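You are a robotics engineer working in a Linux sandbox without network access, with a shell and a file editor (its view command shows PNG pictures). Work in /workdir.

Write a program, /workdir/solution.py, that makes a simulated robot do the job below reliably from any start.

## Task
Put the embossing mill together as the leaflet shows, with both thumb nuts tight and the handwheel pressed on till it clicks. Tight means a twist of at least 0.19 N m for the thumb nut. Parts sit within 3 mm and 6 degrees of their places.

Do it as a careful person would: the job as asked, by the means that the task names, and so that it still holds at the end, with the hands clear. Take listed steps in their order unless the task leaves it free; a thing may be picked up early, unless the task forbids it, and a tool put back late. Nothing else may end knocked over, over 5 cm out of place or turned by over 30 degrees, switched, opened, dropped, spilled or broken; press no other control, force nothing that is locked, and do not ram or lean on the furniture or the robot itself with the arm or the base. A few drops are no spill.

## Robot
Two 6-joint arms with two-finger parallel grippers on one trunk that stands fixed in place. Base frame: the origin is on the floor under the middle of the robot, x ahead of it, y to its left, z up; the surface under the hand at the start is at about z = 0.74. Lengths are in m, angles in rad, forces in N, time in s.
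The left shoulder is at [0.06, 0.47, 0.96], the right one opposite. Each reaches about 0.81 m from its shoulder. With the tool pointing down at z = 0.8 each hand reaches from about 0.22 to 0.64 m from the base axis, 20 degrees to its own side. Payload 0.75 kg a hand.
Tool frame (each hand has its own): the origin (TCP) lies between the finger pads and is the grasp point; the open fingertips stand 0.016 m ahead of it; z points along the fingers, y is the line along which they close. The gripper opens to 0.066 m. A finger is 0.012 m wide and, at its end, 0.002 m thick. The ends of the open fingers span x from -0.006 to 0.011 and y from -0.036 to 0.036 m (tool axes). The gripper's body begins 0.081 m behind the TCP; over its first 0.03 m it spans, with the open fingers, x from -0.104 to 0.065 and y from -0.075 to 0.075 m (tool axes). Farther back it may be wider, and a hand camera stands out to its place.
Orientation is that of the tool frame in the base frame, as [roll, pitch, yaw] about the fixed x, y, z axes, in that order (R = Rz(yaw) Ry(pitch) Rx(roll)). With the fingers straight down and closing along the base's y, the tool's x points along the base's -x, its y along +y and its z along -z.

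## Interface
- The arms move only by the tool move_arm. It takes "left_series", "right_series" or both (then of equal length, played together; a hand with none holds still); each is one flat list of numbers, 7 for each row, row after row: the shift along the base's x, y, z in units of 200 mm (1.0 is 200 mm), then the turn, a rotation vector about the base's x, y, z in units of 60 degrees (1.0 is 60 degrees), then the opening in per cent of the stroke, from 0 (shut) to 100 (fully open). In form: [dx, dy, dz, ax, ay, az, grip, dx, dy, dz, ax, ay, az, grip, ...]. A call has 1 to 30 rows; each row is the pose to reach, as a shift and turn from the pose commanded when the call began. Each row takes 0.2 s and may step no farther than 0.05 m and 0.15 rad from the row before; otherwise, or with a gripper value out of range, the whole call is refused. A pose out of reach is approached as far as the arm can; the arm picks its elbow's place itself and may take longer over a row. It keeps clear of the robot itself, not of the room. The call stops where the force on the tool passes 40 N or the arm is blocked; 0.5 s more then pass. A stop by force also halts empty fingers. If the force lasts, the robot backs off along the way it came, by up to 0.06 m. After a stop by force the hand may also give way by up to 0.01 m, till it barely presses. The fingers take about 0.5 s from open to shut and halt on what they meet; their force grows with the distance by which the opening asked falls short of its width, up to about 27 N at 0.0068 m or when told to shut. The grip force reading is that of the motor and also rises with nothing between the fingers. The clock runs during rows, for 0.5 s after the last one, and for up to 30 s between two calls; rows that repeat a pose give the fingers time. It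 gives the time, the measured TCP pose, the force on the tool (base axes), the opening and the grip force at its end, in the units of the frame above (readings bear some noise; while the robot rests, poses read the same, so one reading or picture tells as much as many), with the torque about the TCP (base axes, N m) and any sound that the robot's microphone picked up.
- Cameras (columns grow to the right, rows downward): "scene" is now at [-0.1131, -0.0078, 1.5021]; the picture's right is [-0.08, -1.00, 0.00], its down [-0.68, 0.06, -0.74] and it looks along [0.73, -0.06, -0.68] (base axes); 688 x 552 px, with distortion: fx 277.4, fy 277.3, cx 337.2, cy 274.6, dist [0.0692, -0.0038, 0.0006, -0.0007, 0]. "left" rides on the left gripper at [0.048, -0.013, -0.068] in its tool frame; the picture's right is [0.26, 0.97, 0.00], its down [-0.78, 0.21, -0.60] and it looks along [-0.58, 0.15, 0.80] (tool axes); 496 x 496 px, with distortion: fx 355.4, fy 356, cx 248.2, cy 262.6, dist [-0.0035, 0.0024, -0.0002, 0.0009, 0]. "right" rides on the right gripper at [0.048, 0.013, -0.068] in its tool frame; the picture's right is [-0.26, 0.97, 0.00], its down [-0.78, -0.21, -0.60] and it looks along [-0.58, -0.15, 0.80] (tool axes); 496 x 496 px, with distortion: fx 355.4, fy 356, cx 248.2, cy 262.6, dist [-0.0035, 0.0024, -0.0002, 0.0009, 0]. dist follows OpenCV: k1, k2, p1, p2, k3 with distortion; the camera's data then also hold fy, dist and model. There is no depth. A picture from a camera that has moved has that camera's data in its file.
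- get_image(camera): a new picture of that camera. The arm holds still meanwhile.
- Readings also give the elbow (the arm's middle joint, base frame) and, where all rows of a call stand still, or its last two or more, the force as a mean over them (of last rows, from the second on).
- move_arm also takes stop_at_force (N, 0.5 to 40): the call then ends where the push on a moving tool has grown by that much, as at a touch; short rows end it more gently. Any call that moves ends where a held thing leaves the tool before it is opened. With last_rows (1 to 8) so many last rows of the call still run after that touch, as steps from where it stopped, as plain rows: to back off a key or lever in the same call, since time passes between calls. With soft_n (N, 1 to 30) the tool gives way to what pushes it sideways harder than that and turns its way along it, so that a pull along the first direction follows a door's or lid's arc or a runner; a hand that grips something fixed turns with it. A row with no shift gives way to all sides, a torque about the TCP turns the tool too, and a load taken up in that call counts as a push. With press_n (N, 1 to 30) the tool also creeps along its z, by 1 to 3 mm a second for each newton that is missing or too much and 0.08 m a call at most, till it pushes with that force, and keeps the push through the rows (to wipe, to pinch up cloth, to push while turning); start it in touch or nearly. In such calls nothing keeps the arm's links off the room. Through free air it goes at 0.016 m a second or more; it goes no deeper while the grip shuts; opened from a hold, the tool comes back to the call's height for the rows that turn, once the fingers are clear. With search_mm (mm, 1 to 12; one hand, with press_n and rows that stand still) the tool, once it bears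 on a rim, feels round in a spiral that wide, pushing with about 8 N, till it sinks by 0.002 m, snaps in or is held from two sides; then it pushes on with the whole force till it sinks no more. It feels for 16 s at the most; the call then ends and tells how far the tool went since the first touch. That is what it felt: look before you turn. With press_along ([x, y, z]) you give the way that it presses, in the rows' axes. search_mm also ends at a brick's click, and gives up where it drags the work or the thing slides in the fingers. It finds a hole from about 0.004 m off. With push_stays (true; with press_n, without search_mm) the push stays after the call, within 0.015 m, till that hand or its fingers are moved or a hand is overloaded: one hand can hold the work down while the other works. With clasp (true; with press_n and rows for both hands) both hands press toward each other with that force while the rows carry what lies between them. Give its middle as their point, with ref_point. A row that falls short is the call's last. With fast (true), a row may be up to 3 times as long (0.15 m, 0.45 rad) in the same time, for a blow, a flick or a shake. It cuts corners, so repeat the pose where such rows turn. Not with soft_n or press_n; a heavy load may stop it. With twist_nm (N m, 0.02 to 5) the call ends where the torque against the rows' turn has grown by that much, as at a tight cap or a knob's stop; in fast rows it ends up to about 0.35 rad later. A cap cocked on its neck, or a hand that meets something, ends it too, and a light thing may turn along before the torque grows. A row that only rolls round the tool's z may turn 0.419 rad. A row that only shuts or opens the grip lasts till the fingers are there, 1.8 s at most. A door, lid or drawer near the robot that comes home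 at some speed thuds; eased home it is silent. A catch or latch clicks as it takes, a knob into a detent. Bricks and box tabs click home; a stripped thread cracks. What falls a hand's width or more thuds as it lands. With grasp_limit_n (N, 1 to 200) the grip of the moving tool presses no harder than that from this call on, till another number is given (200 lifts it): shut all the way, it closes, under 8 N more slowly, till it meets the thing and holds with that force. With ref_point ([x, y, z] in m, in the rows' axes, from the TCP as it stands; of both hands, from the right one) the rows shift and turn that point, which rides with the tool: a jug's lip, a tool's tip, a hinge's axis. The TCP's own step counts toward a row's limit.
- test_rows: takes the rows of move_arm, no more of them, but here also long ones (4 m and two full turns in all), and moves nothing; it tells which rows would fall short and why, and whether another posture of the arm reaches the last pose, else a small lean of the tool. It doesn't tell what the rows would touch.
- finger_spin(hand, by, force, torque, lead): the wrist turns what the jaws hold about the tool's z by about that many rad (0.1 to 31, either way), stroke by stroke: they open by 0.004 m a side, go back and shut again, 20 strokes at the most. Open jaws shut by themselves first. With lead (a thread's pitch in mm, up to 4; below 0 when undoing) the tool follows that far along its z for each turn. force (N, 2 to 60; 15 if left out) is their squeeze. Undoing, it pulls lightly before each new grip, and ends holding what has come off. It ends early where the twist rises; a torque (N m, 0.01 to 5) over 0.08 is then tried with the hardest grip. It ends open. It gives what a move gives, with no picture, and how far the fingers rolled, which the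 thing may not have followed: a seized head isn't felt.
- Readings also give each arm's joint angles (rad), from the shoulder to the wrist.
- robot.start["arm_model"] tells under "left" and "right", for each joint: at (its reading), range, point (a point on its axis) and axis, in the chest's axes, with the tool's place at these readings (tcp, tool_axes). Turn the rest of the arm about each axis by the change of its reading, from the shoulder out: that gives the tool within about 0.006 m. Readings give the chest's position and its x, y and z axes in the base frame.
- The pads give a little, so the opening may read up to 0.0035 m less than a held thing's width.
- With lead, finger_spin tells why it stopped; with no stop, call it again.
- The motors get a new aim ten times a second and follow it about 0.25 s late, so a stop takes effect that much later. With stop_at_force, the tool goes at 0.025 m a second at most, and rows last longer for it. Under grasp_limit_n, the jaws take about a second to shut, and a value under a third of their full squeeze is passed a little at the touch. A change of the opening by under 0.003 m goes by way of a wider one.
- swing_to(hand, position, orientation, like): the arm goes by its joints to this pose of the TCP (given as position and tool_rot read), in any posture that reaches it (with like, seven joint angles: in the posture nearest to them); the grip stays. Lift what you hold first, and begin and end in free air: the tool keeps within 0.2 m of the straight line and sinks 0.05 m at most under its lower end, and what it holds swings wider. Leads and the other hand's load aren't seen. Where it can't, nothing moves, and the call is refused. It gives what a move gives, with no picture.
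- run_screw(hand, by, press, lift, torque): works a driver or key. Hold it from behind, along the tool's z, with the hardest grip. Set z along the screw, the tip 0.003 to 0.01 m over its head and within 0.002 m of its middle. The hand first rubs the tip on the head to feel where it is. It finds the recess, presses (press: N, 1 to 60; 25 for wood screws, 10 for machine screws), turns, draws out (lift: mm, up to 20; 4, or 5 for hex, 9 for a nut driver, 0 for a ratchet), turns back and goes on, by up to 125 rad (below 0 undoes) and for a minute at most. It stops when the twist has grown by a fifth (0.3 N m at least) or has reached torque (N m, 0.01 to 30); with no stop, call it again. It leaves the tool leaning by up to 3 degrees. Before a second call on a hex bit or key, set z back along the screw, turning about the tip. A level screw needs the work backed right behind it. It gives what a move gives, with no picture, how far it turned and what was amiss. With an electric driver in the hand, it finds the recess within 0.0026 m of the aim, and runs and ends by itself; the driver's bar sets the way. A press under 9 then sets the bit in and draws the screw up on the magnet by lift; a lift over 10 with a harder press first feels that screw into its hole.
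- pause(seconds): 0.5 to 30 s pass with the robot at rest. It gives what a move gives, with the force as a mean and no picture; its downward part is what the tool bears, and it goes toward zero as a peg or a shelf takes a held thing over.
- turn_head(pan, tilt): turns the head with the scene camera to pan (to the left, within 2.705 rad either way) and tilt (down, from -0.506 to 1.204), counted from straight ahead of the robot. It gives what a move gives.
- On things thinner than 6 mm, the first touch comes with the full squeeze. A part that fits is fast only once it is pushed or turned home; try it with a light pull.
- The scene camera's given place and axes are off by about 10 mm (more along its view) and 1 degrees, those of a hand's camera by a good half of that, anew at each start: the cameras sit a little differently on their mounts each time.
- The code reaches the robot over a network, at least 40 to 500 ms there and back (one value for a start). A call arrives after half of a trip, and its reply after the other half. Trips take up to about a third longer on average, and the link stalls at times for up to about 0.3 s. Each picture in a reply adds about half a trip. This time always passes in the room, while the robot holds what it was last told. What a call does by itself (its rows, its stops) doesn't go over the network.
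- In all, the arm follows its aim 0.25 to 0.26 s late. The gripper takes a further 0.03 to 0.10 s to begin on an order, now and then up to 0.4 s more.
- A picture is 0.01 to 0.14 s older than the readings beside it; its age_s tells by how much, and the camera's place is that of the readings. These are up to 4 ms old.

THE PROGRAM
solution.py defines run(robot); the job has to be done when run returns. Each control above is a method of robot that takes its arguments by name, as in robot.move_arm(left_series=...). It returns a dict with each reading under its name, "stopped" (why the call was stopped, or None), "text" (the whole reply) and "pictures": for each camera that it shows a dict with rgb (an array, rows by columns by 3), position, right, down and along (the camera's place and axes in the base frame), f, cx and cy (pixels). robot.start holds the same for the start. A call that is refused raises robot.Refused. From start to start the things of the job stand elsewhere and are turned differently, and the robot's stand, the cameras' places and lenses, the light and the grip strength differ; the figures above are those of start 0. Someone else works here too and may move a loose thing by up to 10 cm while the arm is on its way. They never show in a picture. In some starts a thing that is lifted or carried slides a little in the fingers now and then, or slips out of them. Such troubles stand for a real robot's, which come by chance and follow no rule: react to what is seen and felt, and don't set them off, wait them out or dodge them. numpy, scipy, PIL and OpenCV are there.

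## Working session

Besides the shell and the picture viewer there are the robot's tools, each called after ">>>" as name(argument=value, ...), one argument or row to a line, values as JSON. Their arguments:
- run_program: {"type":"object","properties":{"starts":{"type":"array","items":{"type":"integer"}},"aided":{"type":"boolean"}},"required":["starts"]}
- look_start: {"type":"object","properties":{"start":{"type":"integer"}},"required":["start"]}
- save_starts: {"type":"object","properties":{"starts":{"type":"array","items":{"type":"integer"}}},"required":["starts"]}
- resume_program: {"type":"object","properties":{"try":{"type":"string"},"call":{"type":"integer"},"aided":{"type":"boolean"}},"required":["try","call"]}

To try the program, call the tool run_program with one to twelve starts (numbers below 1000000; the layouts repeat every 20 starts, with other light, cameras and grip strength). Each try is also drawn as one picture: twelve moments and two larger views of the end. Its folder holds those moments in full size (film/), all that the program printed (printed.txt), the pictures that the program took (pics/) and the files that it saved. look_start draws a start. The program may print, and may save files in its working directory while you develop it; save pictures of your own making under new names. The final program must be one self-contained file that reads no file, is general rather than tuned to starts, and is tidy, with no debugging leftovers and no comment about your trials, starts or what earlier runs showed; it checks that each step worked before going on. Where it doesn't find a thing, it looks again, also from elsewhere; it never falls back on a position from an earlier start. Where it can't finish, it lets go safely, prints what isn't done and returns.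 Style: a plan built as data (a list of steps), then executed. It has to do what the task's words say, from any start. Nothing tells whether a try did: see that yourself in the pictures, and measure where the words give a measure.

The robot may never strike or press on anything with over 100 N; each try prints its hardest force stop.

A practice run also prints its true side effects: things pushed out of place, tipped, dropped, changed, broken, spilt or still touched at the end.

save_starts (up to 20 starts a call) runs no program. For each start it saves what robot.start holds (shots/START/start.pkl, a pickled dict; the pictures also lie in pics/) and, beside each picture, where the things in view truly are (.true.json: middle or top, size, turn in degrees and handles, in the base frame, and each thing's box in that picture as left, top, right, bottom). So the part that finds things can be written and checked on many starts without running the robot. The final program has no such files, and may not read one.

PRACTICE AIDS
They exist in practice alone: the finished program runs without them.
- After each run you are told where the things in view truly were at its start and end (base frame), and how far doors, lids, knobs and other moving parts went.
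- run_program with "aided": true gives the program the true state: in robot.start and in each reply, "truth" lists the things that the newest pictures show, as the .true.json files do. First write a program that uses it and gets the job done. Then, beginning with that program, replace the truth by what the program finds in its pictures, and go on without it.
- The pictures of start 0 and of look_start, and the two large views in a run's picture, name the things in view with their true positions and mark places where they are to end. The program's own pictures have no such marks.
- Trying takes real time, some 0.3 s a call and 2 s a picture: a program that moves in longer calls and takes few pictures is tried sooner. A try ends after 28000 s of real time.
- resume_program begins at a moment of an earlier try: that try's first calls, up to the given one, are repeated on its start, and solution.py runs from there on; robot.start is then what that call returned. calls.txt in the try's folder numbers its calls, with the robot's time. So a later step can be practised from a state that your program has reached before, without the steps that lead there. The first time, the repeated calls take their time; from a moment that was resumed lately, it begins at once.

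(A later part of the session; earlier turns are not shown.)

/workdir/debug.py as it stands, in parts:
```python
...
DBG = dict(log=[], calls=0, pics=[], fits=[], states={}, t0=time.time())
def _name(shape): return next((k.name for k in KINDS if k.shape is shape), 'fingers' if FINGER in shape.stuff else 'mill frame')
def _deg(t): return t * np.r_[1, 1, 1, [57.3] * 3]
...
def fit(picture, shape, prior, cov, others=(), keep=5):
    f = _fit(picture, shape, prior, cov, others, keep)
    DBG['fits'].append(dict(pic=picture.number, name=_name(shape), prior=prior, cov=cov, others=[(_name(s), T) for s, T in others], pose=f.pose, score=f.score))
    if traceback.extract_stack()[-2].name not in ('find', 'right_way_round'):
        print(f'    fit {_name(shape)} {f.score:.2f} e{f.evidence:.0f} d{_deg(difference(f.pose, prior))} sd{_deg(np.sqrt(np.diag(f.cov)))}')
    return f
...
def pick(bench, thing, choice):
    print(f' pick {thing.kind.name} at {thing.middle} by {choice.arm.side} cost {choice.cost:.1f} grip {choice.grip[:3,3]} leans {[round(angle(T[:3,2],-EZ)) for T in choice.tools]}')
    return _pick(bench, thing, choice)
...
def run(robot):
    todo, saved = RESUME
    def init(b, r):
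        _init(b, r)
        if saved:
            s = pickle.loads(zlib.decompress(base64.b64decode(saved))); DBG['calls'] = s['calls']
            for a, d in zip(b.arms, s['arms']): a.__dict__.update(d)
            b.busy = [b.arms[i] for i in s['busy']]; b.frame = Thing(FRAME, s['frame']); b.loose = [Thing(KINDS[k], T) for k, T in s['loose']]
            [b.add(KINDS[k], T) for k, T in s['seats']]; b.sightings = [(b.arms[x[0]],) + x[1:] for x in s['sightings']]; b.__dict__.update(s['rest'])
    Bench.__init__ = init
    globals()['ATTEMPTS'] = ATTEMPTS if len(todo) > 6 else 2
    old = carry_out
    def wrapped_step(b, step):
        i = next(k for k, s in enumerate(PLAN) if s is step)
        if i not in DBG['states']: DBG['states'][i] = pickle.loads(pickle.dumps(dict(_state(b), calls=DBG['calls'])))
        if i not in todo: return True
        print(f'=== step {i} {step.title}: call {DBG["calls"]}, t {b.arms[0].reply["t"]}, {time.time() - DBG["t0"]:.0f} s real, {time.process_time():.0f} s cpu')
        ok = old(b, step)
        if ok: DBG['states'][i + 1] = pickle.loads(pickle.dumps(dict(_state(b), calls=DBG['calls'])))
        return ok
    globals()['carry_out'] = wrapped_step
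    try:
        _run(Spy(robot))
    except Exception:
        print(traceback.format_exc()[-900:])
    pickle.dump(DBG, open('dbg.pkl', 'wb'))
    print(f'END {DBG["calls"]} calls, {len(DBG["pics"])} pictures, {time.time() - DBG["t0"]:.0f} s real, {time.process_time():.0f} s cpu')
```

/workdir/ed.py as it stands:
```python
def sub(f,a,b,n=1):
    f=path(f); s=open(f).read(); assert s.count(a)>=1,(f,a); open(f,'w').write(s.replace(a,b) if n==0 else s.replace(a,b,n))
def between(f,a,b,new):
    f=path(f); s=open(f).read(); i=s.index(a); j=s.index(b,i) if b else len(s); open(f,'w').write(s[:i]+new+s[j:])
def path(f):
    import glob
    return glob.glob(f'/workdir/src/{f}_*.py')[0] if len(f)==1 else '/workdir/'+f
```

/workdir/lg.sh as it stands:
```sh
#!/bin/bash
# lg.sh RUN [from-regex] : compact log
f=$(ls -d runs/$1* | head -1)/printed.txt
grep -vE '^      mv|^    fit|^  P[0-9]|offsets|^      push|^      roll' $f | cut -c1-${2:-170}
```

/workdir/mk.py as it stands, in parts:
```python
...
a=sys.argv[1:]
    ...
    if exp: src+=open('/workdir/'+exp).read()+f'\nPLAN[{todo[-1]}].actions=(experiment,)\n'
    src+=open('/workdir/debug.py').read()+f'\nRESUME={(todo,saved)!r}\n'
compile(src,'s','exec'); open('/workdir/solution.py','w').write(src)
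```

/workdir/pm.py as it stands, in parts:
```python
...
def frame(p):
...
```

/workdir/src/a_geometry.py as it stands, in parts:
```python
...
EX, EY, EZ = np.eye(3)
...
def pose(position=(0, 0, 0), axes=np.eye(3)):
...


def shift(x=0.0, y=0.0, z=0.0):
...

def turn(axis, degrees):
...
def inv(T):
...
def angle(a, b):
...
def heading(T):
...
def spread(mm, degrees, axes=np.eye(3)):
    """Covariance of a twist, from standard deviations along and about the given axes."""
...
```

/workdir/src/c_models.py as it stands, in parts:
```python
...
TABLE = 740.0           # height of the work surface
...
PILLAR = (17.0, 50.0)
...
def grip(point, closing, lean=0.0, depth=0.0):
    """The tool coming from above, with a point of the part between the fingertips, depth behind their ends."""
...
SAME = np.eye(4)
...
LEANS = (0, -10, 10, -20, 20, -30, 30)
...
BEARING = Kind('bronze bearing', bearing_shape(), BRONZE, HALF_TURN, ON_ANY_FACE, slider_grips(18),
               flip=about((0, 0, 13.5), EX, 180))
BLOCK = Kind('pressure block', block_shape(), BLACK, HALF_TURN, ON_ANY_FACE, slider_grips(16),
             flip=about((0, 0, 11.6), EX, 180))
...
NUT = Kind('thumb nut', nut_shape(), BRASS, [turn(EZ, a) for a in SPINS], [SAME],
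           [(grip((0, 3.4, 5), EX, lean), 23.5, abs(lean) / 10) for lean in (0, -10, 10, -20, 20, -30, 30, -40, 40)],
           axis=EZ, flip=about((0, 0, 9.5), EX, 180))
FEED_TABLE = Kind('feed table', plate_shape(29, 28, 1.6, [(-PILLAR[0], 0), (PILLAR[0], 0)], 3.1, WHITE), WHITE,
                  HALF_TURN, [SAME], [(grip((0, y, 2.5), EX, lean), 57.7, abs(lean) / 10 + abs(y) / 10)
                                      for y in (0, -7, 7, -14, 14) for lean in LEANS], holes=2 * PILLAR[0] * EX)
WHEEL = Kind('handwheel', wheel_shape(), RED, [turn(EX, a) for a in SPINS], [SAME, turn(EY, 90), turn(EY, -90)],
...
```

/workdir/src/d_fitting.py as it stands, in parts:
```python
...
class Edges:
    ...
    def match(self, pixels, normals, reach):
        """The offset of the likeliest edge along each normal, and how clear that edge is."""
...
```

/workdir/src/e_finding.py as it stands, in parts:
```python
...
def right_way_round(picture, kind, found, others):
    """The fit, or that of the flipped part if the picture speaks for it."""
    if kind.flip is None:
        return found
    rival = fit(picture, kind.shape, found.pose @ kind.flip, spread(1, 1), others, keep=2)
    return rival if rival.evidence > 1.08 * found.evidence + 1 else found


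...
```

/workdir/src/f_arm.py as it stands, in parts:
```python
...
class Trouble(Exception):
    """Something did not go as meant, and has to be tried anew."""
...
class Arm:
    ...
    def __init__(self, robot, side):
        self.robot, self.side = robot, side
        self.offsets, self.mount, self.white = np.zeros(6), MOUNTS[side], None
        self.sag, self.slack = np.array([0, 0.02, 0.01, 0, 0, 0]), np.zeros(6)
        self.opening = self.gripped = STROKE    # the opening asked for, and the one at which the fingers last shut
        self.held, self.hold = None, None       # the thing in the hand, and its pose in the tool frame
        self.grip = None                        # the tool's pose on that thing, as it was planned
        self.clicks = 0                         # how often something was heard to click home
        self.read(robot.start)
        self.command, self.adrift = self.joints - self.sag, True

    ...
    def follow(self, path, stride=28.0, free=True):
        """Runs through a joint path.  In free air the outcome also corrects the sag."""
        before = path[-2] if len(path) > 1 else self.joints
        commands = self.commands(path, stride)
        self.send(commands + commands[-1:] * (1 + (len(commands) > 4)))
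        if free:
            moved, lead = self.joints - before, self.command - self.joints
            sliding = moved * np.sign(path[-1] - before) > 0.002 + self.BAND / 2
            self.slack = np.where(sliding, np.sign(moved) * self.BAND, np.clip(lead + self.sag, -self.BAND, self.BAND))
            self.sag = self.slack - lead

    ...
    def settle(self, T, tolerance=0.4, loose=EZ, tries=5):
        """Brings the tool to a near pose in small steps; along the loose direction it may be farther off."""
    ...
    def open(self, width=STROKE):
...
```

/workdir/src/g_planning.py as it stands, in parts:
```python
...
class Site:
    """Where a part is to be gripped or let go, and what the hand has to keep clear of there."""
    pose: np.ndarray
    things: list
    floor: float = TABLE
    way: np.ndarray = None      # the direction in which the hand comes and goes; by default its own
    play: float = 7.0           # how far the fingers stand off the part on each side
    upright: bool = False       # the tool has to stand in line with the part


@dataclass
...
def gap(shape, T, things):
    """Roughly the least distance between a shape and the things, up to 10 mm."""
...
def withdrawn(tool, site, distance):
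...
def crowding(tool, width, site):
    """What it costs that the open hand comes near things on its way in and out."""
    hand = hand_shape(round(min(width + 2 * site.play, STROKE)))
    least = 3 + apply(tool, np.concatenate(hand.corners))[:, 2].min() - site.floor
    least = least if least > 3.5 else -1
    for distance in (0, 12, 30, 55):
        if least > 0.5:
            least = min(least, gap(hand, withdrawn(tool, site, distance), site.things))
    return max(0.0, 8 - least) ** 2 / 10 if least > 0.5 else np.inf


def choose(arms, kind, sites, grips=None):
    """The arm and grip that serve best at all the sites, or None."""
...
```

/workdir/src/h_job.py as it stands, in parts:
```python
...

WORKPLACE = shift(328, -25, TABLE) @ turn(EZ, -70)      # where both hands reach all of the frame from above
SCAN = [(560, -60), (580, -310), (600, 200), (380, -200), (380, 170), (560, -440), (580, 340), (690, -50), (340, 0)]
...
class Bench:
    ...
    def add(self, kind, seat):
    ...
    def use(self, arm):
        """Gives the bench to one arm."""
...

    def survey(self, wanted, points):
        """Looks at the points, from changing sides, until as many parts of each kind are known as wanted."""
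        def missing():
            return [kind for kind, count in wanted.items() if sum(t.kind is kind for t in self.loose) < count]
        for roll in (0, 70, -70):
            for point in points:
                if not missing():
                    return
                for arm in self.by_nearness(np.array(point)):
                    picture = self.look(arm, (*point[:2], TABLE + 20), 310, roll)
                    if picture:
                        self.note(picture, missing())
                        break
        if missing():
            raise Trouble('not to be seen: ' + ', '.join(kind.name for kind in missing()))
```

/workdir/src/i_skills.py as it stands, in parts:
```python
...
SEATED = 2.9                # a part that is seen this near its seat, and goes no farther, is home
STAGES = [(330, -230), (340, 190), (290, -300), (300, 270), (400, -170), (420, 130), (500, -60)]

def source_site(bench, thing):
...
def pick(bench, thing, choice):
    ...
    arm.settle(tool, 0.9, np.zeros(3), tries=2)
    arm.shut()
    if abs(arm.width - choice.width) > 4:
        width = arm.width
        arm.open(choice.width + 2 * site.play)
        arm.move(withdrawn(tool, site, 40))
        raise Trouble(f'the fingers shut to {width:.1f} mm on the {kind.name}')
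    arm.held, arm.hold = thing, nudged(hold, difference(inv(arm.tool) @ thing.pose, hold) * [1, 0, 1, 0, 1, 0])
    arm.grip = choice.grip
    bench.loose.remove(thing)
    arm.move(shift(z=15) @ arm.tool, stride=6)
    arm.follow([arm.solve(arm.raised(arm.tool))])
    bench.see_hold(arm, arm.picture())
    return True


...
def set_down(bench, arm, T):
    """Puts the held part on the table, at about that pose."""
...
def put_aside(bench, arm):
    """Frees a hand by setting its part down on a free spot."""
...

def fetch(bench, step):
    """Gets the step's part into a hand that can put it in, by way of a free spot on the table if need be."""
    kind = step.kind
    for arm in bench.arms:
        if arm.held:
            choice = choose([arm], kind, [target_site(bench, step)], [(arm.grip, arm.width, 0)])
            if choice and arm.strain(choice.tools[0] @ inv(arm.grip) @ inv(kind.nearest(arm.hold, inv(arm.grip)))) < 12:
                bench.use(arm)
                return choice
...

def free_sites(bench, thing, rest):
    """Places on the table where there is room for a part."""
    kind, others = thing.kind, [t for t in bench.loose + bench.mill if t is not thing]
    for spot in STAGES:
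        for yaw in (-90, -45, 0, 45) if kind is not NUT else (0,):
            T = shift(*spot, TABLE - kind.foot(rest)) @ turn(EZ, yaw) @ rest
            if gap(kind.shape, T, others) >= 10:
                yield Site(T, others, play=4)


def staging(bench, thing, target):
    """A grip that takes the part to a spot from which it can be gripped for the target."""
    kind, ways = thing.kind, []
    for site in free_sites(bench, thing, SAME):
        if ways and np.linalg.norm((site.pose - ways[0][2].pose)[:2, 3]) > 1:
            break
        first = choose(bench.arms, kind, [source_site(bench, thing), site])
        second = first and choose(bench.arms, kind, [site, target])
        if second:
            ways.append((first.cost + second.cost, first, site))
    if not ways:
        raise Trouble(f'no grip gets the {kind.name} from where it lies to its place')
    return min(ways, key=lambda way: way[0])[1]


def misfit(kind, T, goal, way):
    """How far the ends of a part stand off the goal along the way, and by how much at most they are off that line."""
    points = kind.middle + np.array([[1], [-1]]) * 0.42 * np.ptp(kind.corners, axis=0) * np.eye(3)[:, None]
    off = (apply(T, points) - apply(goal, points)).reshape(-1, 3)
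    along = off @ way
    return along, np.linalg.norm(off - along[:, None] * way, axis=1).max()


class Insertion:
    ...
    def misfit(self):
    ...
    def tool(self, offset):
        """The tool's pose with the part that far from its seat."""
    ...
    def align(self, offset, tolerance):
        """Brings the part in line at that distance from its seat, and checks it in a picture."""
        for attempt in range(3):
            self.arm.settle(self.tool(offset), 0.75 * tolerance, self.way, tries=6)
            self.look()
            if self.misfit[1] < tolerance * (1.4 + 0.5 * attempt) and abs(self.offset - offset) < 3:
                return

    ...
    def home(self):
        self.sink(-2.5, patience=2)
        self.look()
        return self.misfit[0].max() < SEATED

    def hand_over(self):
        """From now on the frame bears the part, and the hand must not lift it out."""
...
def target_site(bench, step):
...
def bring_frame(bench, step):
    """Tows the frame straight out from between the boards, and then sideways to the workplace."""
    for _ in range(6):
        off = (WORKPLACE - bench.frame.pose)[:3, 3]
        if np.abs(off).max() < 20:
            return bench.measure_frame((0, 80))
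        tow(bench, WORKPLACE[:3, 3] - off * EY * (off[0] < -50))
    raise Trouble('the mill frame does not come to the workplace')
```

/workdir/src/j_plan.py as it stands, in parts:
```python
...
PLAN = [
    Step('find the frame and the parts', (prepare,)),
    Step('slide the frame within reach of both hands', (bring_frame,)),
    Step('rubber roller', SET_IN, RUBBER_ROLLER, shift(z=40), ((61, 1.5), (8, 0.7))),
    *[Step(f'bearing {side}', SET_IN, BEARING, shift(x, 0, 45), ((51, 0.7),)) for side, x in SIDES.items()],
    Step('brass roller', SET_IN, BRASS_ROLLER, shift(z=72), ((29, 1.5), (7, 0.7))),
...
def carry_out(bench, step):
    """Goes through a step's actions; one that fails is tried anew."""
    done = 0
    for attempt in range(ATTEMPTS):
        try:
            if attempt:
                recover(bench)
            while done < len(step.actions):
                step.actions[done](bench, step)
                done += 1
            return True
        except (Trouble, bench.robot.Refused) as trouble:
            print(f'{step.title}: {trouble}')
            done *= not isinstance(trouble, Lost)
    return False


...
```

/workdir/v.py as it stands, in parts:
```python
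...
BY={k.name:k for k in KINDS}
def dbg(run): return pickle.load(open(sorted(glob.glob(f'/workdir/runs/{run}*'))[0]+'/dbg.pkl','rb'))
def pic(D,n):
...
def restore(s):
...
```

```bash
cd /workdir; cat > t7.py <<'E'
import re,glob,numpy as np,pickle
np.set_printoptions(precision=1,suppress=True,linewidth=170)
rows=[]
for f in glob.glob('runs/029*/printed.txt')+glob.glob('runs/02[1-4]*/printed.txt'):
    step=None
    for l in open(f):
        if l.startswith('=== step'): step=int(l.split()[2])
        m=re.match(r'\s+mv (\w) c(\d+) err \[(.*?)\] F \[(.*?)\]',l)
        if m: rows.append((f,step,int(m[2]),np.array(m[3].split(),float),np.array(m[4].split(','),float)))
bad=lambda r:('029_start1' in r[0] or '029_start2' in r[0]) and r[1]==12
good=[r for r in rows if not bad(r)]
E=np.array([r[3] for r in good]);F=np.array([r[4] for r in good])
print(len(good)); print('err',np.percentile(np.linalg.norm(E[:,:3],axis=1),[50,90,99,99.9,100])); print('F',np.percentile(np.linalg.norm(F,axis=1),[50,90,99,99.9,100])); print('Fz',np.percentile(F[:,2],[0,1,50,90,99,99.9,100]))
for r in sorted(good,key=lambda r:-np.linalg.norm(r[3][:3]))[:14]: print(r)
print()
for r in sorted(good,key=lambda r:-r[4][2])[:10]: print(r)
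print()
for r in sorted(good,key=lambda r:-np.linalg.norm(r[4]))[:6]: print(r)
for run in ('029_start5','029_start4','029_start2'):
    D=pickle.load(open(f'runs/{run}/dbg.pkl','rb'))
    for k in (0,1): print(run,k,np.array([s['arms'][k]['sag']*1000 for i,s in D['states'].items() if i]).T[:5].round(0).tolist())
E
python3 t7.py
```

```text
1616
err [ 1.9  5.8  9.7 12.8 13.8]
F [ 3.8  8.1 11.8 13.2 14.4]
Fz [-7.5 -5.9  0.   1.8  2.7  4.4  6.9]
('runs/029_start2/printed.txt', 5, 273, array([ -2.8,   1.9, -13.4,   0.7,   0.9,  -0.3]), array([ 2.8, -1.4, -6.9]))
('runs/021_start0/printed.txt', 10, 510, array([ -3.1,  -0. , -12.9,   0.6,   0.8,  -0.1]), array([-4.3,  5.4, -0.1]))
('runs/029_start5/printed.txt', 5, 289, array([ -3.4,   1.7, -12. ,   0.6,   1.4,  -0.2]), array([ 0.4, -1.6, -5.8]))
('runs/029_start4/printed.txt', 5, 266, array([ -3.8,   1.3, -11.7,   0.3,   1.2,  -0.2]), array([ 2.7, -1.2, -7.5]))
('runs/029_start4/printed.txt', 5, 269, array([-1.6, -4.5, 11.3, -0.8, -0.2, -0.1]), array([-0.3,  1.1, -1.8]))
('runs/029_start5/printed.txt', 10, 500, array([ 5.7,  6.8,  6.9,  0.8, -1.1,  0.2]), array([0.1, 0.9, 0.8]))
('runs/021_start0/printed.txt', 10, 637, array([ 5.3,  4.5,  8.6,  0.8, -1.3,  0.2]), array([3.4, 2.9, 0.1]))
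('runs/029_start4/printed.txt', 0, 63, array([ 3.4, -0.3,  9.9,  0.6, -0.9,  0.1]), array([3.3, 2. , 1.9]))
('runs/029_start5/printed.txt', 2, 112, array([-2.5,  2.1, -9.8,  0.7,  0.9,  0.1]), array([ 5.6, -2.5, -6.1]))
('runs/029_start4/printed.txt', 0, 43, array([ 1.3,  0.1, 10.2,  0.6, -0.9, -0.1]), array([2.9, 2.1, 0.6]))
('runs/021_start0/printed.txt', 10, 537, array([-1.5,  1. , -9.9,  1. ,  0.9,  0.1]), array([-5.6,  8.1, -0.6]))
('runs/029_start2/printed.txt', 6, 363, array([ 2.1, -1. ,  9.8, -0.8, -1.5,  0. ]), array([ 3.9, -2.7,  1.3]))
('runs/029_start2/printed.txt', 0, 46, array([ 4.3, -2.3,  8.8, -0.6, -1.3, -0.2]), array([ 3.6, -2.2,  1.2]))
('runs/029_start4/printed.txt', 1, 91, array([ 5.2,  7.7,  3.4,  0.6, -0.1,  0.2]), array([ 1.7,  4.1, -2.3]))

('runs/029_start5/printed.txt', 2, 110, array([-0.9,  0.9, -2.2, -0.1,  0.1, -0.1]), array([ 3.9, -2.8,  6.9]))
('runs/029_start2/printed.txt', 11, 704, array([-1.1,  0.2, -2.7, -0.3, -0.1, -0.1]), array([-4. , -0.6,  5. ]))
('runs/029_start5/printed.txt', 5, 298, array([ 0.3, -1.2,  2.1,  0.1,  0.1, -0.4]), array([0. , 2.4, 4. ]))
('runs/029_start2/printed.txt', 5, 297, array([ 0.8,  0.4, -1.7, -0.2, -0. ,  0.3]), array([ 2.9, -6.2,  3.5]))
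('runs/029_start2/printed.txt', 6, 365, array([-1.1,  1. , -1.5,  0.3, -0. , -0.1]), array([0.4, 0.8, 3.2]))
('runs/029_start4/printed.txt', 4, 232, array([ 0.6, -0.2,  0.2,  0.1, -0.4,  0.1]), array([1.7, 1. , 3.1]))
('runs/029_start1/printed.txt', 7, 311, array([ 0.5,  0.4,  0.3, -0. , -0.1,  0.1]), array([1.2, 0.7, 2.9]))
('runs/029_start4/printed.txt', 6, 350, array([-0.2, -0.4,  2.2,  0. , -0.2,  0.2]), array([3.3, 7.7, 2.8]))
('runs/029_start2/printed.txt', 9, 480, array([-0.7,  0.6,  0.1,  0. , -0.2,  0.1]), array([ 1.3, -0.2,  2.8]))
('runs/029_start1/printed.txt', 11, 644, array([-0.1,  0. , -0. ,  0.1, -0.2, -0. ]), array([0.8, 1.1, 2.8]))

('runs/029_start2/printed.txt', 2, 134, array([-2.9,  1.5, -9.2,  0.3,  1. ,  0.1]), array([11.8, -6.1, -5.5]))
('runs/029_start2/printed.txt', 2, 151, array([-0.5, -1.2, -0.8, -0.5,  0.2,  0.1]), array([  4.2, -12.3,  -4.6]))
('runs/029_start5/printed.txt', 2, 179, array([-0.3, -0.2, -0.2,  0. , -0.1, -0.1]), array([  5.1, -11.1,  -3.9]))
('runs/029_start5/printed.txt', 2, 130, array([-1.4,  1.8, -3.8,  0.4,  0.2, -0.1]), array([  4.7, -11.3,  -3.8]))
('runs/029_start2/printed.txt', 2, 153, array([ 0.6,  0.8, -1. ,  0.1, -0.3,  0.3]), array([  5. , -10.7,  -4.7]))
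('runs/029_start1/printed.txt', 10, 551, array([ 0.6, -1.7, -3.5, -0.7,  0.1, -0.2]), array([ 6.5, 10.8, -1.6]))
029_start5 0 [[0.0, 2.0, 2.0, -2.0, 0.0, 2.0, -1.0, -0.0, 1.0, 1.0, 0.0, -1.0, -0.0, -0.0, 7.0], [13.0, 14.0, 14.0, 18.0, 24.0, 24.0, 25.0, 14.0, 21.0, 18.0, 25.0, 24.0, 24.0, 24.0, 19.0], [9.0, 5.0, 5.0, 19.0, 3.0, 3.0, 5.0, 17.0, 13.0, 13.0, 5.0, 3.0, 4.0, 4.0, 7.0], [1.0, 2.0, 2.0, -1.0, -1.0, 2.0, 0.0, -0.0, -3.0, -1.0, 1.0, -0.0, -0.0, -0.0, -3.0], [3.0, 2.0, 2.0, -7.0, -0.0, -0.0, 2.0, -7.0, -4.0, -5.0, 1.0, 2.0, -5.0, -5.0, -4.0]]
029_start5 1 [[3.0, -0.0, -1.0, -2.0, -2.0, 1.0, -1.0, -1.0, -1.0, -1.0, -1.0, -1.0, 1.0, -1.0, -6.0], [14.0, 14.0, 40.0, 33.0, 33.0, 30.0, 30.0, 30.0, 30.0, 30.0, 30.0, 30.0, 32.0, 25.0, 25.0], [8.0, 9.0, -25.0, 7.0, 7.0, 2.0, 2.0, 2.0, 2.0, 2.0, 2.0, 2.0, -17.0, 9.0, 9.0], [-0.0, -0.0, 2.0, 2.0, 2.0, 2.0, 2.0, 2.0, 2.0, 2.0, 2.0, 2.0, -3.0, 4.0, -1.0], [-0.0, -0.0, 16.0, -6.0, -6.0, 3.0, 3.0, 3.0, 3.0, 3.0, 3.0, 3.0, 15.0, -2.0, -2.0]]
029_start4 0 [[-2.0, 2.0, 2.0, 2.0, -1.0, 1.0], [27.0, 18.0, 18.0, 18.0, 17.0, 22.0], [-12.0, 3.0, 3.0, 22.0, 12.0, 17.0], [1.0, -1.0, -1.0, -0.0, -1.0, -4.0], [12.0, 1.0, 1.0, -9.0, -6.0, -10.0]]
029_start4 1 [[6.0, 4.0, 1.0, 1.0, 1.0, -5.0], [13.0, 13.0, 23.0, 23.0, 23.0, 28.0], [8.0, 13.0, 12.0, 12.0, 12.0, 8.0], [1.0, -1.0, 2.0, 2.0, 2.0, 3.0], [-5.0, -0.0, -1.0, -1.0, -1.0, -0.0]]
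029_start2 0 [[3.0, 5.0, 5.0, -1.0, 1.0, -0.0, 1.0, 1.0, -0.0, -1.0, 3.0, 2.0], [15.0, 18.0, 18.0, 22.0, 15.0, 15.0, 22.0, 18.0, 16.0, 26.0, 25.0, 22.0], [2.0, 3.0, 3.0, 15.0, 18.0, 5.0, 19.0, 13.0, 22.0, 3.0, -11.0, 11.0], [-0.0, -2.0, -2.0, -1.0, -4.0, -4.0, -3.0, -1.0, -3.0, -2.0, -5.0, -3.0], [3.0, 3.0, 3.0, -7.0, -11.0, 1.0, -11.0, -4.0, -13.0, 4.0, 9.0, -5.0]]
029_start2 1 [[-1.0, -1.0, -1.0, 1.0, 1.0, 1.0, 1.0, 1.0, 1.0, 1.0, 1.0, 1.0], [15.0, 15.0, 32.0, 32.0, 32.0, 24.0, 24.0, 24.0, 24.0, 24.0, 24.0, 24.0], [5.0, 13.0, -2.0, -2.0, -2.0, 18.0, 5.0, 5.0, 5.0, 5.0, 5.0, 5.0], [0.0, 0.0, -6.0, -3.0, -3.0, -1.0, 0.0, 0.0, 0.0, 0.0, 0.0, 0.0], [1.0, -2.0, 8.0, 4.0, 4.0, -5.0, 0.0, 0.0, 0.0, 0.0, 0.0, 0.0]]
```

```bash
cd /workdir; cat > t8.py <<'E'
from v import *
from collections import defaultdict
R=defaultdict(list)
for run in ('029_start1','029_start2','029_start4','029_start5'):
    D=dbg(run); seen=set()
    for f in D['fits']:
        k=BY.get(f['name'])
        if k in (BEARING,BLOCK,NUT) and f['score']>0.45 and f['pose'][2,2]>0.95 and f['pose'][2,3]<756:
            key=(f['pic'],k.name,*np.round(f['pose'][:2,3]/20))
            if key in seen: continue
            seen.add(key); P=pic(D,f['pic']); others=[(BY[n].shape,T) for n,T in f['others'] if n in BY]
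            a=fit(P,k.shape,f['pose'],spread(1,1),others,keep=2); r=fit(P,k.shape,a.pose@k.flip,spread(1,1),others,keep=2)
            R[k.name].append((round(np.linalg.norm(P.eye-f['pose'][:3,3])),round(a.evidence),round(r.evidence),round(a.score,2),round(r.score,2)))
for k,v in R.items(): print(k); print(sorted(v))
E
python3 t8.py
```

```text
bronze bearing
[(120, 60, 51, 0.62, 0.59), (121, 65, 54, 0.64, 0.58), (128, 86, 73, 0.68, 0.63), (131, 84, 73, 0.68, 0.63), (134, 83, 73, 0.67, 0.62), (134, 87, 74, 0.69, 0.63), (143, 88, 79, 0.71, 0.64), (143, 93, 81, 0.72, 0.66), (150, 66, 57, 0.66, 0.62), (158, 73, 23, 0.7, 0.5), (159, 69, 62, 0.63, 0.6), (165, 63, 54, 0.59, 0.55), (166, 71, 67, 0.63, 0.62), (169, 70, 67, 0.63, 0.63), (175, 70, 66, 0.63, 0.62), (178, 68, 64, 0.62, 0.61), (293, 56, 40, 0.59, 0.52), (294, 41, 25, 0.59, 0.48), (300, 72, 42, 0.6, 0.48), (304, 87, 36, 0.63, 0.45), (305, 86, 37, 0.62, 0.45), (307, 86, 35, 0.62, 0.44), (309, 86, 47, 0.62, 0.49), (312, 95, 41, 0.65, 0.47), (317, 57, 43, 0.7, 0.61), (321, 90, 36, 0.61, 0.44), (321, 106, 50, 0.74, 0.56), (323, 95, 47, 0.64, 0.49), (380, 66, 71, 0.59, 0.6), (381, 67, 67, 0.6, 0.6), (569, 50, 35, 0.51, 0.48), (570, 40, 21, 0.46, 0.39)]
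pressure block
[(127, 65, 55, 0.66, 0.56), (129, 70, 57, 0.7, 0.57), (132, 72, 56, 0.7, 0.57), (133, 74, 62, 0.71, 0.59), (139, 72, 65, 0.7, 0.6), (141, 75, 66, 0.71, 0.6), (157, 45, 50, 0.72, 0.62), (161, 58, 51, 0.67, 0.54), (161, 59, 51, 0.68, 0.55), (167, 61, 53, 0.68, 0.55), (167, 65, 57, 0.72, 0.58), (172, 69, 60, 0.69, 0.59), (178, 68, 61, 0.73, 0.59), (297, 44, 36, 0.57, 0.47), (299, 48, 29, 0.53, 0.43), (301, 58, 43, 0.58, 0.49), (309, 61, 39, 0.58, 0.47), (310, 34, 33, 0.59, 0.53), (313, 63, 36, 0.58, 0.45), (315, 68, 43, 0.61, 0.48), (325, 41, 25, 0.62, 0.48)]
thumb nut
[(120, 47, 30, 0.72, 0.5), (122, 45, 27, 0.7, 0.49), (122, 59, 40, 0.8, 0.59), (124, 44, 34, 0.67, 0.54), (126, 46, 17, 0.71, 0.42), (126, 49, 33, 0.73, 0.53), (126, 55, 38, 0.76, 0.57), (126, 57, 39, 0.78, 0.58), (134, 48, 31, 0.72, 0.51), (134, 48, 31, 0.72, 0.52), (135, 57, 39, 0.78, 0.58), (138, 59, 41, 0.8, 0.6), (151, 53, 34, 0.74, 0.53), (153, 56, 42, 0.77, 0.61), (156, 53, 33, 0.74, 0.52), (157, 54, 34, 0.75, 0.53), (158, 47, 30, 0.69, 0.5), (158, 60, 44, 0.8, 0.62), (162, 58, 42, 0.78, 0.6), (162, 60, 44, 0.79, 0.62), (165, 56, 38, 0.77, 0.56), (168, 55, 36, 0.76, 0.54), (168, 55, 40, 0.75, 0.58), (170, 54, 38, 0.74, 0.57), (359, 59, 44, 0.79, 0.62), (365, 59, 43, 0.79, 0.61), (367, 47, 33, 0.7, 0.53), (372, 53, 40, 0.75, 0.58), (374, 49, 36, 0.71, 0.54), (374, 56, 43, 0.77, 0.59), (381, 47, 34, 0.69, 0.53), (381, 51, 38, 0.73, 0.56)]
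```

```bash
cd /workdir; cat > e1.py <<'E'
from ed import *
sub('c',"""[(grip((0, y, 2.5), EX, lean), 57.7, abs(lean) / 10 + abs(y) / 10)
                                      for y in (0, -7, 7, -14, 14) for lean in LEANS], holes=2 * PILLAR[0] * EX)""",
"""[(grip((0, y, 2.5), EX, lean), 57.7, abs(lean) / 10 + abs(y))
                                      for y in (0, -5, 5) for lean in range(-25, 26, 5)], holes=2 * PILLAR[0] * EX)""")
sub('e',"""    return rival if rival.evidence > 1.08 * found.evidence + 1 else found
""","""    overturning = 0.015 * (found.pose[2, 2] - rival.pose[2, 2])
    return rival if rival.evidence > 1.08 * found.evidence + 1 and rival.score > found.score + overturning else found
""")
sub('f',"""        if free:
            moved, lead""","""        force = np.array(self.reply[self.side + '_contact_force'])
        if free and (force[2] > 14 or np.linalg.norm(force) > 21):
            raise Trouble(f'the {self.side} hand bears on something')
        if free and force[2] < 6:
            moved, lead""")
sub('f',"""        self.grip = None                        # the tool's pose on that thing, as it was planned
""","")
sub('i',"""    arm.grip = choice.grip
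""","")
sub('g',"""    upright: bool = False       # the tool has to stand in line with the part
""","""    upright: bool = False       # the tool has to stand in line with the part
    room: float = 0.5           # the least gap that the hand has to keep
""")
sub('g',"""    least = least if least > 3.5 else -1
    for distance in (0, 12, 30, 55):
        if least > 0.5:
            least = min(least, gap(hand, withdrawn(tool, site, distance), site.things))
    return max(0.0, 8 - least) ** 2 / 10 if least > 0.5 else np.inf
""","""    least = least if least > 3 + site.room else -np.inf
    for distance in (0, 12, 30, 55):
        if least > site.room:
            least = min(least, gap(hand, withdrawn(tool, site, distance), site.things))
    return max(0.0, 8 - least) ** 2 / 10 if least > site.room else np.inf
""")
between('i','def fetch(bench, step):','def free_sites',"""def as_held(arm, site):
    \"\"\"The choice of bringing the held part to a site just as it sits in the fingers, or None.\"\"\"
    return choose([arm], arm.held.kind, [replace(site, play=0, room=-0.5)], [(inv(arm.hold), arm.width, 0)])


def fetch(bench, step):
    \"\"\"Gets the step's part into a hand that can put it in, by way of a free spot on the table if need be.\"\"\"
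    kind = step.kind
    for arm in bench.arms:
        if arm.held:
            if choice := as_held(arm, target_site(bench, step)):
                bench.use(arm)
                return choice
            put_aside(bench, arm)
    if not choose(bench.arms, kind, [target_site(bench, step)]):
        bring_frame(bench, step)
    target = target_site(bench, step)
    for _ in range(6):
        if not any(thing.kind is kind for thing in bench.loose):
            bench.survey({kind: 1}, bench.hints + SCAN)
        things = [thing for thing in bench.loose if thing.kind is kind]
        thing, choice, direct = best_route(bench, things, target)
        lying = thing.pose
        if not pick(bench, thing, choice):
            if thing not in bench.loose:
                bench.survey({kind: len(things)}, [thing.middle] + SCAN)
        elif direct:
            return choice
        else:
            set_down(bench, choice.arm, choice.tools[1] @ inv(choice.tools[0]) @ lying)
    raise Trouble(f'the {kind.name} could not be picked up')


def best_route(bench, things, target):
    \"\"\"Which of the things to take, with which grip, and whether that grip also serves at the target.\"\"\"
    kind = things[0].kind
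    things = [thing for thing in things if gap(kind.shape, thing.pose, [bench.frame]) < 3] or things
    routes = [(choice.cost, thing, choice, True) for thing in things
              if (choice := choose(bench.arms, kind, [source_site(bench, thing), target]))]
    if min((route[0] for route in routes), default=np.inf) > DETOUR:
        routes += [(DETOUR + cost, thing, choice, False) for thing in things
                   for cost, choice in stagings(bench, thing, target)]
    if not routes:
        bench.loose = [thing for thing in bench.loose if thing not in things]
        bench.hints = [thing.middle for thing in things] + bench.hints
        raise Trouble(f'no grip gets the {kind.name} from where it lies to its place')
    return min(routes, key=lambda route: route[0])[1:]


""")
between('i','def staging(','def misfit',"""def stagings(bench, thing, target):
    \"\"\"Grips, with their costs, that take the part to a spot from which it can be gripped for the target.\"\"\"
    kind, spot = thing.kind, None
    for site in free_sites(bench, thing, SAME):
        if spot is not None and np.linalg.norm(site.pose[:2, 3] - spot) > 1:
            break
        first = choose(bench.arms, kind, [source_site(bench, thing), site])
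        second = first and choose(bench.arms, kind, [site, target])
        if second:
            spot = site.pose[:2, 3]
            yield first.cost + second.cost, first


""")
sub('i',"""STAGES =""","""DETOUR = 5.0                # what it costs to set a part down and grip it anew
STAGES =""")
sub('i',"""        for attempt in range(3):
            self.arm.settle(self.tool(offset)""","""        if not as_held(self.arm, target_site(self.bench, self.step)):
            raise Trouble(f'the {self.kind.name} has slid too far in the fingers')
        for attempt in range(3):
            self.arm.settle(self.tool(offset)""")
sub('i',"""        return self.misfit[0].max() < SEATED

    def hand_over""","""        return self.offset < SEATED - 0.5 or self.misfit[0].max() < SEATED

    def hand_over""")
sub('debug.py',"def _name(shape)","""import builtins
_log = open('log.txt', 'w')
def print(*a):
    builtins.print(*a, file=_log, flush=True)
    if not str(a[0]).startswith((' ', '===')): builtins.print(' '.join(map(str, a))[:150] if not str(a[0]).startswith('Trace') else a[0], f'[c{DBG["calls"]}]')
def _name(shape)""")
sub('debug.py',"print(traceback.format_exc()[-900:])","print('Trace' + traceback.format_exc()[-900:])")
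E
python3 e1.py; sed -i 's#/printed.txt#/log.txt#' lg.sh
cat > t6.py <<'E'
from v import *
for run in ('029_start1','029_start2','029_start5'):
    D=dbg(run)
    for si,s in D['states'].items():
        if si<2 or si>14: continue
        b=restore(s); step=PLAN[si]; t=time.time()
        things=[t for t in b.loose if t.kind is step.kind]
        thing,c,direct=best_route(b,things,target_site(b,step))
        print(run,si,c.arm.side,direct,round(c.cost,1),c.grip[:3,3],[round(angle(T[:3,2],-EZ)) for T in c.tools],round(time.time()-t,1))
E
python3 t6.py
```

```text
029_start1 2 left True 2.9 [-3.4  0.  12. ] [30, 10] 0.5
029_start1 3 right True 0.5 [  0.  -14.7  34. ] [0, 0] 0.1
029_start1 4 right True 0.5 [  0.  -14.7  34. ] [0, 0] 0.0
029_start1 5 left True 0.4 [ 3.4  0.  12. ] [20, 0] 0.2
029_start1 6 right True 4.2 [  0.  -14.7  32. ] [0, 0] 0.2
029_start1 7 right True 4.5 [  0.  -14.7  32. ] [0, 0] 0.1
029_start1 8 right True 3.4 [ 0.  -3.4 18.5] [0, 0] 0.1
029_start1 9 right True 5.0 [ 0.  -3.4 18.5] [0, 0] 0.6
029_start1 10 right False 3.7 [ 0.    5.68 21.2 ] [20, 20] 1.0
029_start1 11 right False 6.3 [ 0.    8.46 20.56] [30, 30] 0.6
029_start1 12 left True 5.5 [ 0.   -6.13 17.67] [10, 10] 2.9
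029_start2 2 left True 4.3 [-3.4  0.  12. ] [30, 10] 0.6
029_start2 3 right True 0.5 [  0.  -14.7  34. ] [0, 0] 0.0
029_start2 4 right True 0.5 [  0.  -14.7  34. ] [0, 0] 0.0
029_start2 5 left True 0.9 [ 3.4  0.  12. ] [20, 10] 0.2
029_start2 6 right True 4.2 [  0.  -14.7  32. ] [0, 0] 0.2
029_start2 7 right True 4.5 [  0.  -14.7  32. ] [0, 0] 0.1
029_start2 8 right True 2.8 [ 0.  -3.4 18.5] [0, 0] 0.1
029_start2 9 right True 3.9 [ 0.  -3.4 18.5] [0, 0] 0.1
029_start2 10 right False 3.3 [ 0.    5.68 21.2 ] [20, 20] 1.2
029_start2 11 right False 5.1 [ 0.    5.68 21.2 ] [20, 20] 0.6
029_start2 12 left True 12.7 [ 0.   -6.13 17.67] [10, 10] 4.1
029_start5 2 left True 4.0 [-3.4  0.  12. ] [30, 10] 0.5
029_start5 3 right True 0.5 [  0.  -14.7  34. ] [0, 0] 0.0
029_start5 4 right True 0.5 [  0.  -14.7  34. ] [0, 0] 0.0
029_start5 5 left True 0.9 [ 1.26  0.   12.41] [14, 10] 0.2
029_start5 6 right True 4.2 [  0.  -14.7  32. ] [0, 0] 0.2
029_start5 7 right True 4.5 [  0.  -14.7  32. ] [0, 0] 0.1
029_start5 8 right True 2.8 [ 0.  -3.4 18.5] [0, 0] 0.1
029_start5 9 right True 3.3 [ 0.  -3.4 18.5] [0, 0] 0.1
029_start5 10 right False 3.3 [ 0.    5.68 21.2 ] [20, 20] 0.9
029_start5 11 right False 3.3 [ 0.    5.68 21.2 ] [20, 20] 0.4Traceback (most recent call last):
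  File "/workdir/t6.py", line 8, in <module>
    thing,c,direct=best_route(b,things,target_site(b,step))
                   ~~~~~~~~~~^^^^^^^^^^^^^^^^^^^^^^^^^^^^^^
  File "/workdir/src/i_skills.py", line 125, in best_route
    raise Trouble(f'no grip gets the {kind.name} from where it lies to its place')
dev.Trouble: no grip gets the feed table from where it lies to its place
```

```bash
cd /workdir; python3 -c "
import json
for s in (1,2,3,9):
  d=json.load(open(f'shots/{s}/pics/000_scene.true.json'))
  print([(t['name'],t['centre'],t['size']) for t in d['things'] if t['name'].split()[-1] not in ('roller','bearing','block','bar','nut','table','handwheel')])"
cat > t6.py <<'E'
from v import *
D=dbg('029_start5')
B={si:restore(D['states'][si]) for si in (2,3,5,8,10,11,12,14)}
for yaw in (-60,-72):
 for x in (310,328,345):
  for y in (-45,-35,-25,-15,-5,5):
    out=[]
    for si,arms in ((2,'l'),(5,'l'),(3,'r'),(8,'r'),(10,'rl'),(11,'rl'),(12,'l'),(14,'r')):
        b=B[si]; b.frame.pose=shift(x,y,TABLE)@turn(EZ,yaw); step=PLAN[si]
        g=[g for g in step.kind.grips if g[2]<3]
        c=choose([a for a in b.arms if a.side[0] in arms],step.kind,[target_site(b,step)],g)
        out.append(f'{si}:{c.cost if c else np.inf:4.1f}')
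    print(yaw,x,y,' '.join(out))
E
python3 t6.py
```

```text
[('mill frame', [0.552, -0.041, 0.797], [0.15, 0.172, 0.114]), ('bearing board', [0.58, -0.31, 0.749], [0.24, 0.26, 0.018]), ('roller board', [0.58, 0.2, 0.747], [0.24, 0.26, 0.014])]
[('mill frame', [0.521, -0.054, 0.797], [0.15, 0.172, 0.114]), ('bearing board', [0.58, -0.31, 0.749], [0.24, 0.26, 0.018])]
[('mill frame', [0.584, -0.071, 0.797], [0.15, 0.172, 0.114]), ('roller board', [0.58, 0.2, 0.747], [0.24, 0.26, 0.014]), ('bearing board', [0.587, -0.309, 0.749], [0.24, 0.26, 0.018])]
[('mill frame', [0.589, -0.038, 0.797], [0.15, 0.172, 0.114]), ('bearing board', [0.58, -0.31, 0.749], [0.24, 0.26, 0.018]), ('roller board', [0.585, 0.23, 0.747], [0.24, 0.26, 0.014])]
-60 310 -45 2: 1.7 5: 0.8 3: 0.5 8: 2.2 10: 0.8 11: 0.6 12: 2.6 14: 1.3
-60 310 -35 2: 0.5 5: 0.3 3: 0.5 8: 2.2 10: 0.8 11: 0.6 12: 2.0 14: 1.3
-60 310 -25 2: 0.2 5: 0.0 3: 0.5 8: 2.2 10: 0.9 11: 0.6 12: 1.9 14: 1.3
-60 310 -15 2: 0.2 5: 0.0 3: 0.5 8: 2.2 10: 0.9 11: 0.6 12: 1.9 14: 1.3
-60 310 -5 2: 0.2 5: 0.0 3: 0.5 8: 2.3 10: 0.9 11: 0.6 12: 1.9 14: 1.3
-60 310 5 2: 0.2 5: 0.0 3: 0.5 8: 2.8 10: 0.9 11: 0.7 12: 1.9 14: 1.3
-60 328 -45 2: 3.9 5: 0.8 3: 0.5 8: 2.2 10: 0.8 11: 0.6 12: 5.0 14: 1.3
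-60 328 -35 2: 1.3 5: 0.8 3: 0.5 8: 2.2 10: 0.9 11: 0.6 12: 3.0 14: 1.3
-60 328 -25 2: 0.4 5: 0.2 3: 0.5 8: 2.2 10: 0.9 11: 0.6 12: 2.2 14: 1.3
-60 328 -15 2: 0.2 5: 0.0 3: 0.5 8: 2.2 10: 0.9 11: 0.6 12: 1.9 14: 1.3
-60 328 -5 2: 0.2 5: 0.0 3: 0.5 8: 2.6 10: 0.9 11: 0.6 12: 1.9 14: 1.3
-60 328 5 2: 0.2 5: 0.0 3: 0.6 8: 3.6 10: 0.9 11: 0.6 12: 1.9 14: 1.3
-60 345 -45 2: 5.3 5: 0.8 3: 0.5 8: 2.2 10: 0.9 11: 0.5 12:11.0 14: 1.3
-60 345 -35 2: 3.2 5: 0.8 3: 0.5 8: 2.2 10: 0.9 11: 0.6 12: 6.2 14: 1.3
-60 345 -25 2: 1.0 5: 0.8 3: 0.5 8: 2.2 10: 0.9 11: 0.6 12: 3.7 14: 1.3
-60 345 -15 2: 0.3 5: 0.2 3: 0.5 8: 2.5 10: 0.9 11: 0.6 12: 2.4 14: 1.3
-60 345 -5 2: 0.2 5: 0.0 3: 0.6 8: 3.3 10: 0.9 11: 0.6 12: 2.0 14: 1.3
-60 345 5 2: 0.2 5: 0.0 3: 1.0 8: 3.9 10: 0.9 11: 0.6 12: 1.9 14: 1.3
-72 310 -45 2: 0.6 5: 0.7 3: 0.5 8: 2.2 10: 0.9 11: 0.8 12: 9.4 14: 1.3
-72 310 -35 2: 0.2 5: 0.2 3: 0.5 8: 2.2 10: 0.9 11: 0.8 12: 5.6 14: 1.3
-72 310 -25 2: 0.2 5: 0.0 3: 0.5 8: 2.2 10: 0.9 11: 0.8 12: 3.4 14: 1.3
-72 310 -15 2: 0.2 5: 0.0 3: 0.5 8: 2.3 10: 0.9 11: 0.8 12: 2.4 14: 1.3
-72 310 -5 2: 0.2 5: 0.0 3: 0.5 8: 2.7 10: 0.9 11: 0.9 12: 1.9 14: 1.3
-72 310 5 2: 0.2 5: 0.0 3: 0.8 8: 3.9 10: 0.9 11: 0.9 12: 1.9 14: 1.3
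-72 328 -45 2: 1.6 5: 0.8 3: 0.5 8: 2.2 10: 0.9 11: 0.8 12: inf 14: 1.3
-72 328 -35 2: 0.4 5: 0.5 3: 0.5 8: 2.2 10: 0.9 11: 0.8 12:11.2 14: 1.3
-72 328 -25 2: 0.2 5: 0.1 3: 0.5 8: 2.3 10: 0.9 11: 0.8 12: 6.5 14: 1.3
-72 328 -15 2: 0.2 5: 0.0 3: 0.5 8: 2.6 10: 1.0 11: 0.8 12: 4.2 14: 1.3
-72 328 -5 2: 0.2 5: 0.0 3: 0.7 8: 3.6 10: 1.0 11: 0.8 12: 2.8 14: 1.3
-72 328 5 2: 0.2 5: 0.0 3: 1.4 8: 4.0 10: 1.0 11: 0.8 12: 2.1 14: 1.3
-72 345 -45 2: 3.3 5: 0.8 3: 0.5 8: 2.2 10: 1.0 11: 0.8 12: inf 14: 1.3
-72 345 -35 2: 1.2 5: 0.8 3: 0.5 8: 2.2 10: 1.0 11: 0.8 12: inf 14: 1.3
-72 345 -25 2: 0.3 5: 0.4 3: 0.5 8: 2.6 10: 1.0 11: 0.8 12: inf 14: 1.3
-72 345 -15 2: 0.2 5: 0.1 3: 0.6 8: 3.4 10: 1.0 11: 0.8 12: 7.7 14: 1.3
-72 345 -5 2: 0.2 5: 0.0 3: 1.2 8: 4.0 10: 1.0 11: 0.8 12: 4.9 14: 1.3
-72 345 5 2: 0.2 5: 0.0 3: 1.6 8: 4.3 10: 1.0 11: 0.8 12: 3.2 14: 1.3
```

```bash
cd /workdir; cat > e1.py <<'E'
from ed import *
sub('h',"shift(328, -25, TABLE)","shift(325, -10, TABLE)")
sub('i',"(400, -170), (420, 130), (500, -60)]","(390, -170), (390, 130), (480, -40)]")
sub('i',"if np.abs(off).max() < 20:","if np.abs(off).max() < 12 + 2 * attempt:")
sub('i',"""    for _ in range(6):
        off = (WORKPLACE""","""    for attempt in range(6):
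        off = (WORKPLACE""")
sub('j',"except (Trouble, bench.robot.Refused) as trouble:","except Exception as trouble:",0)
sub('debug.py',"""    builtins.print(*a, file=_log, flush=True)
""","""    builtins.print(*a, file=_log, flush=True)
    e = __import__('sys').exc_info()[1]
    if e and not isinstance(e, Trouble) and not str(a[0]).startswith(('Trace', ' ')): builtins.print(traceback.format_exc()[-500:])
""")
E
python3 e1.py; cat > t6.py <<'E'
from v import *
D=dbg('029_start5'); b=restore(D['states'][12]); step=PLAN[12]; t=time.time()
things=[t for t in b.loose if t.kind is step.kind]
thing,c,direct=best_route(b,things,target_site(b,step))
print(c.arm.side,direct,round(c.cost,1),c.grip[:3,3],[round(angle(T[:3,2],-EZ)) for T in c.tools],c.tools[1][:3,3],round(time.time()-t,1))
E
python3 t6.py; python3 mk.py
```

```text
Traceback (most recent call last):
  File "/workdir/t6.py", line 4, in <module>
    thing,c,direct=best_route(b,things,target_site(b,step))
                   ~~~~~~~~~~^^^^^^^^^^^^^^^^^^^^^^^^^^^^^^
  File "/workdir/src/i_skills.py", line 125, in best_route
    raise Trouble(f'no grip gets the {kind.name} from where it lies to its place')
dev.Trouble: no grip gets the feed table from where it lies to its place
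```

```bash
cd /workdir; cat > t6.py <<'E'
from v import *
D=dbg('029_start5'); b=restore(D['states'][12]); step=PLAN[12]; t=time.time()
things=[t for t in b.loose if t.kind is step.kind]; thing=things[0]; tg=target_site(b,step); kind=thing.kind
for site in free_sites(b,thing,SAME):
    first = choose(b.arms, kind, [source_site(b, thing), site]); second=choose(b.arms, kind, [site, tg])
    print(site.pose[:2,3],round(heading(site.pose)),first and (first.arm.side,round(first.cost,1)),second and (second.arm.side,round(second.cost,1)))
E
python3 t6.py | tail -14
```

```text
[300. 270.] 0 ('left', np.float64(2.5)) None
[300. 270.] 45 ('left', np.float64(2.5)) None
[ 390. -170.] -90 None ('right', np.float64(4.8))
[ 390. -170.] -45 None ('right', np.float64(10.6))
[ 390. -170.] 0 None ('right', np.float64(5.4))
[ 390. -170.] 45 None ('right', np.float64(4.8))
[390. 130.] -90 ('left', np.float64(1.2)) None
[390. 130.] -45 ('left', np.float64(1.2)) None
[390. 130.] 0 ('left', np.float64(1.2)) None
[390. 130.] 45 ('left', np.float64(1.2)) None
[480. -40.] -90 None ('right', np.float64(5.7))
[480. -40.] -45 None ('right', np.float64(5.3))
[480. -40.] 0 None ('right', np.float64(5.6))
[480. -40.] 45 ('left', np.float64(14.6)) None
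```

```bash
cd /workdir; cat > e1.py <<'E'
from ed import *
sub('i',"""    if not choose(bench.arms, kind, [target_site(bench, step)]):
        bring_frame(bench, step)
    target = target_site(bench, step)
    for _ in range(6):""","""    for _ in range(6):""")
sub('i',"""        thing, choice, direct = best_route(bench, things, target)
        lying = thing.pose
""","""        route = best_route(bench, things, target_site(bench, step))
        if route is None:
            bench.forget(things)
            bring_frame(bench, step)
            raise Trouble(f'no grip gets the {kind.name} from where it lies to its place')
        thing, choice, direct = route
        lying = thing.pose
""")
sub('i',"""    if not routes:
        bench.loose = [thing for thing in bench.loose if thing not in things]
        bench.hints = [thing.middle for thing in things] + bench.hints
        raise Trouble(f'no grip gets the {kind.name} from where it lies to its place')
    return min(routes, key=lambda route: route[0])[1:]
""","""    return min(routes, key=lambda route: route[0])[1:] if routes else None
""")
sub('h',"""    def survey(self, wanted""","""    def forget(self, things):
        \"\"\"Drops what is known of these parts, but for where to look for them first.\"\"\"
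        self.loose = [thing for thing in self.loose if thing not in things]
        self.hints = [thing.middle for thing in things] + self.hints

    def survey(self, wanted""")
E
python3 e1.py; python3 mk.py
```

```text
(no output)
```

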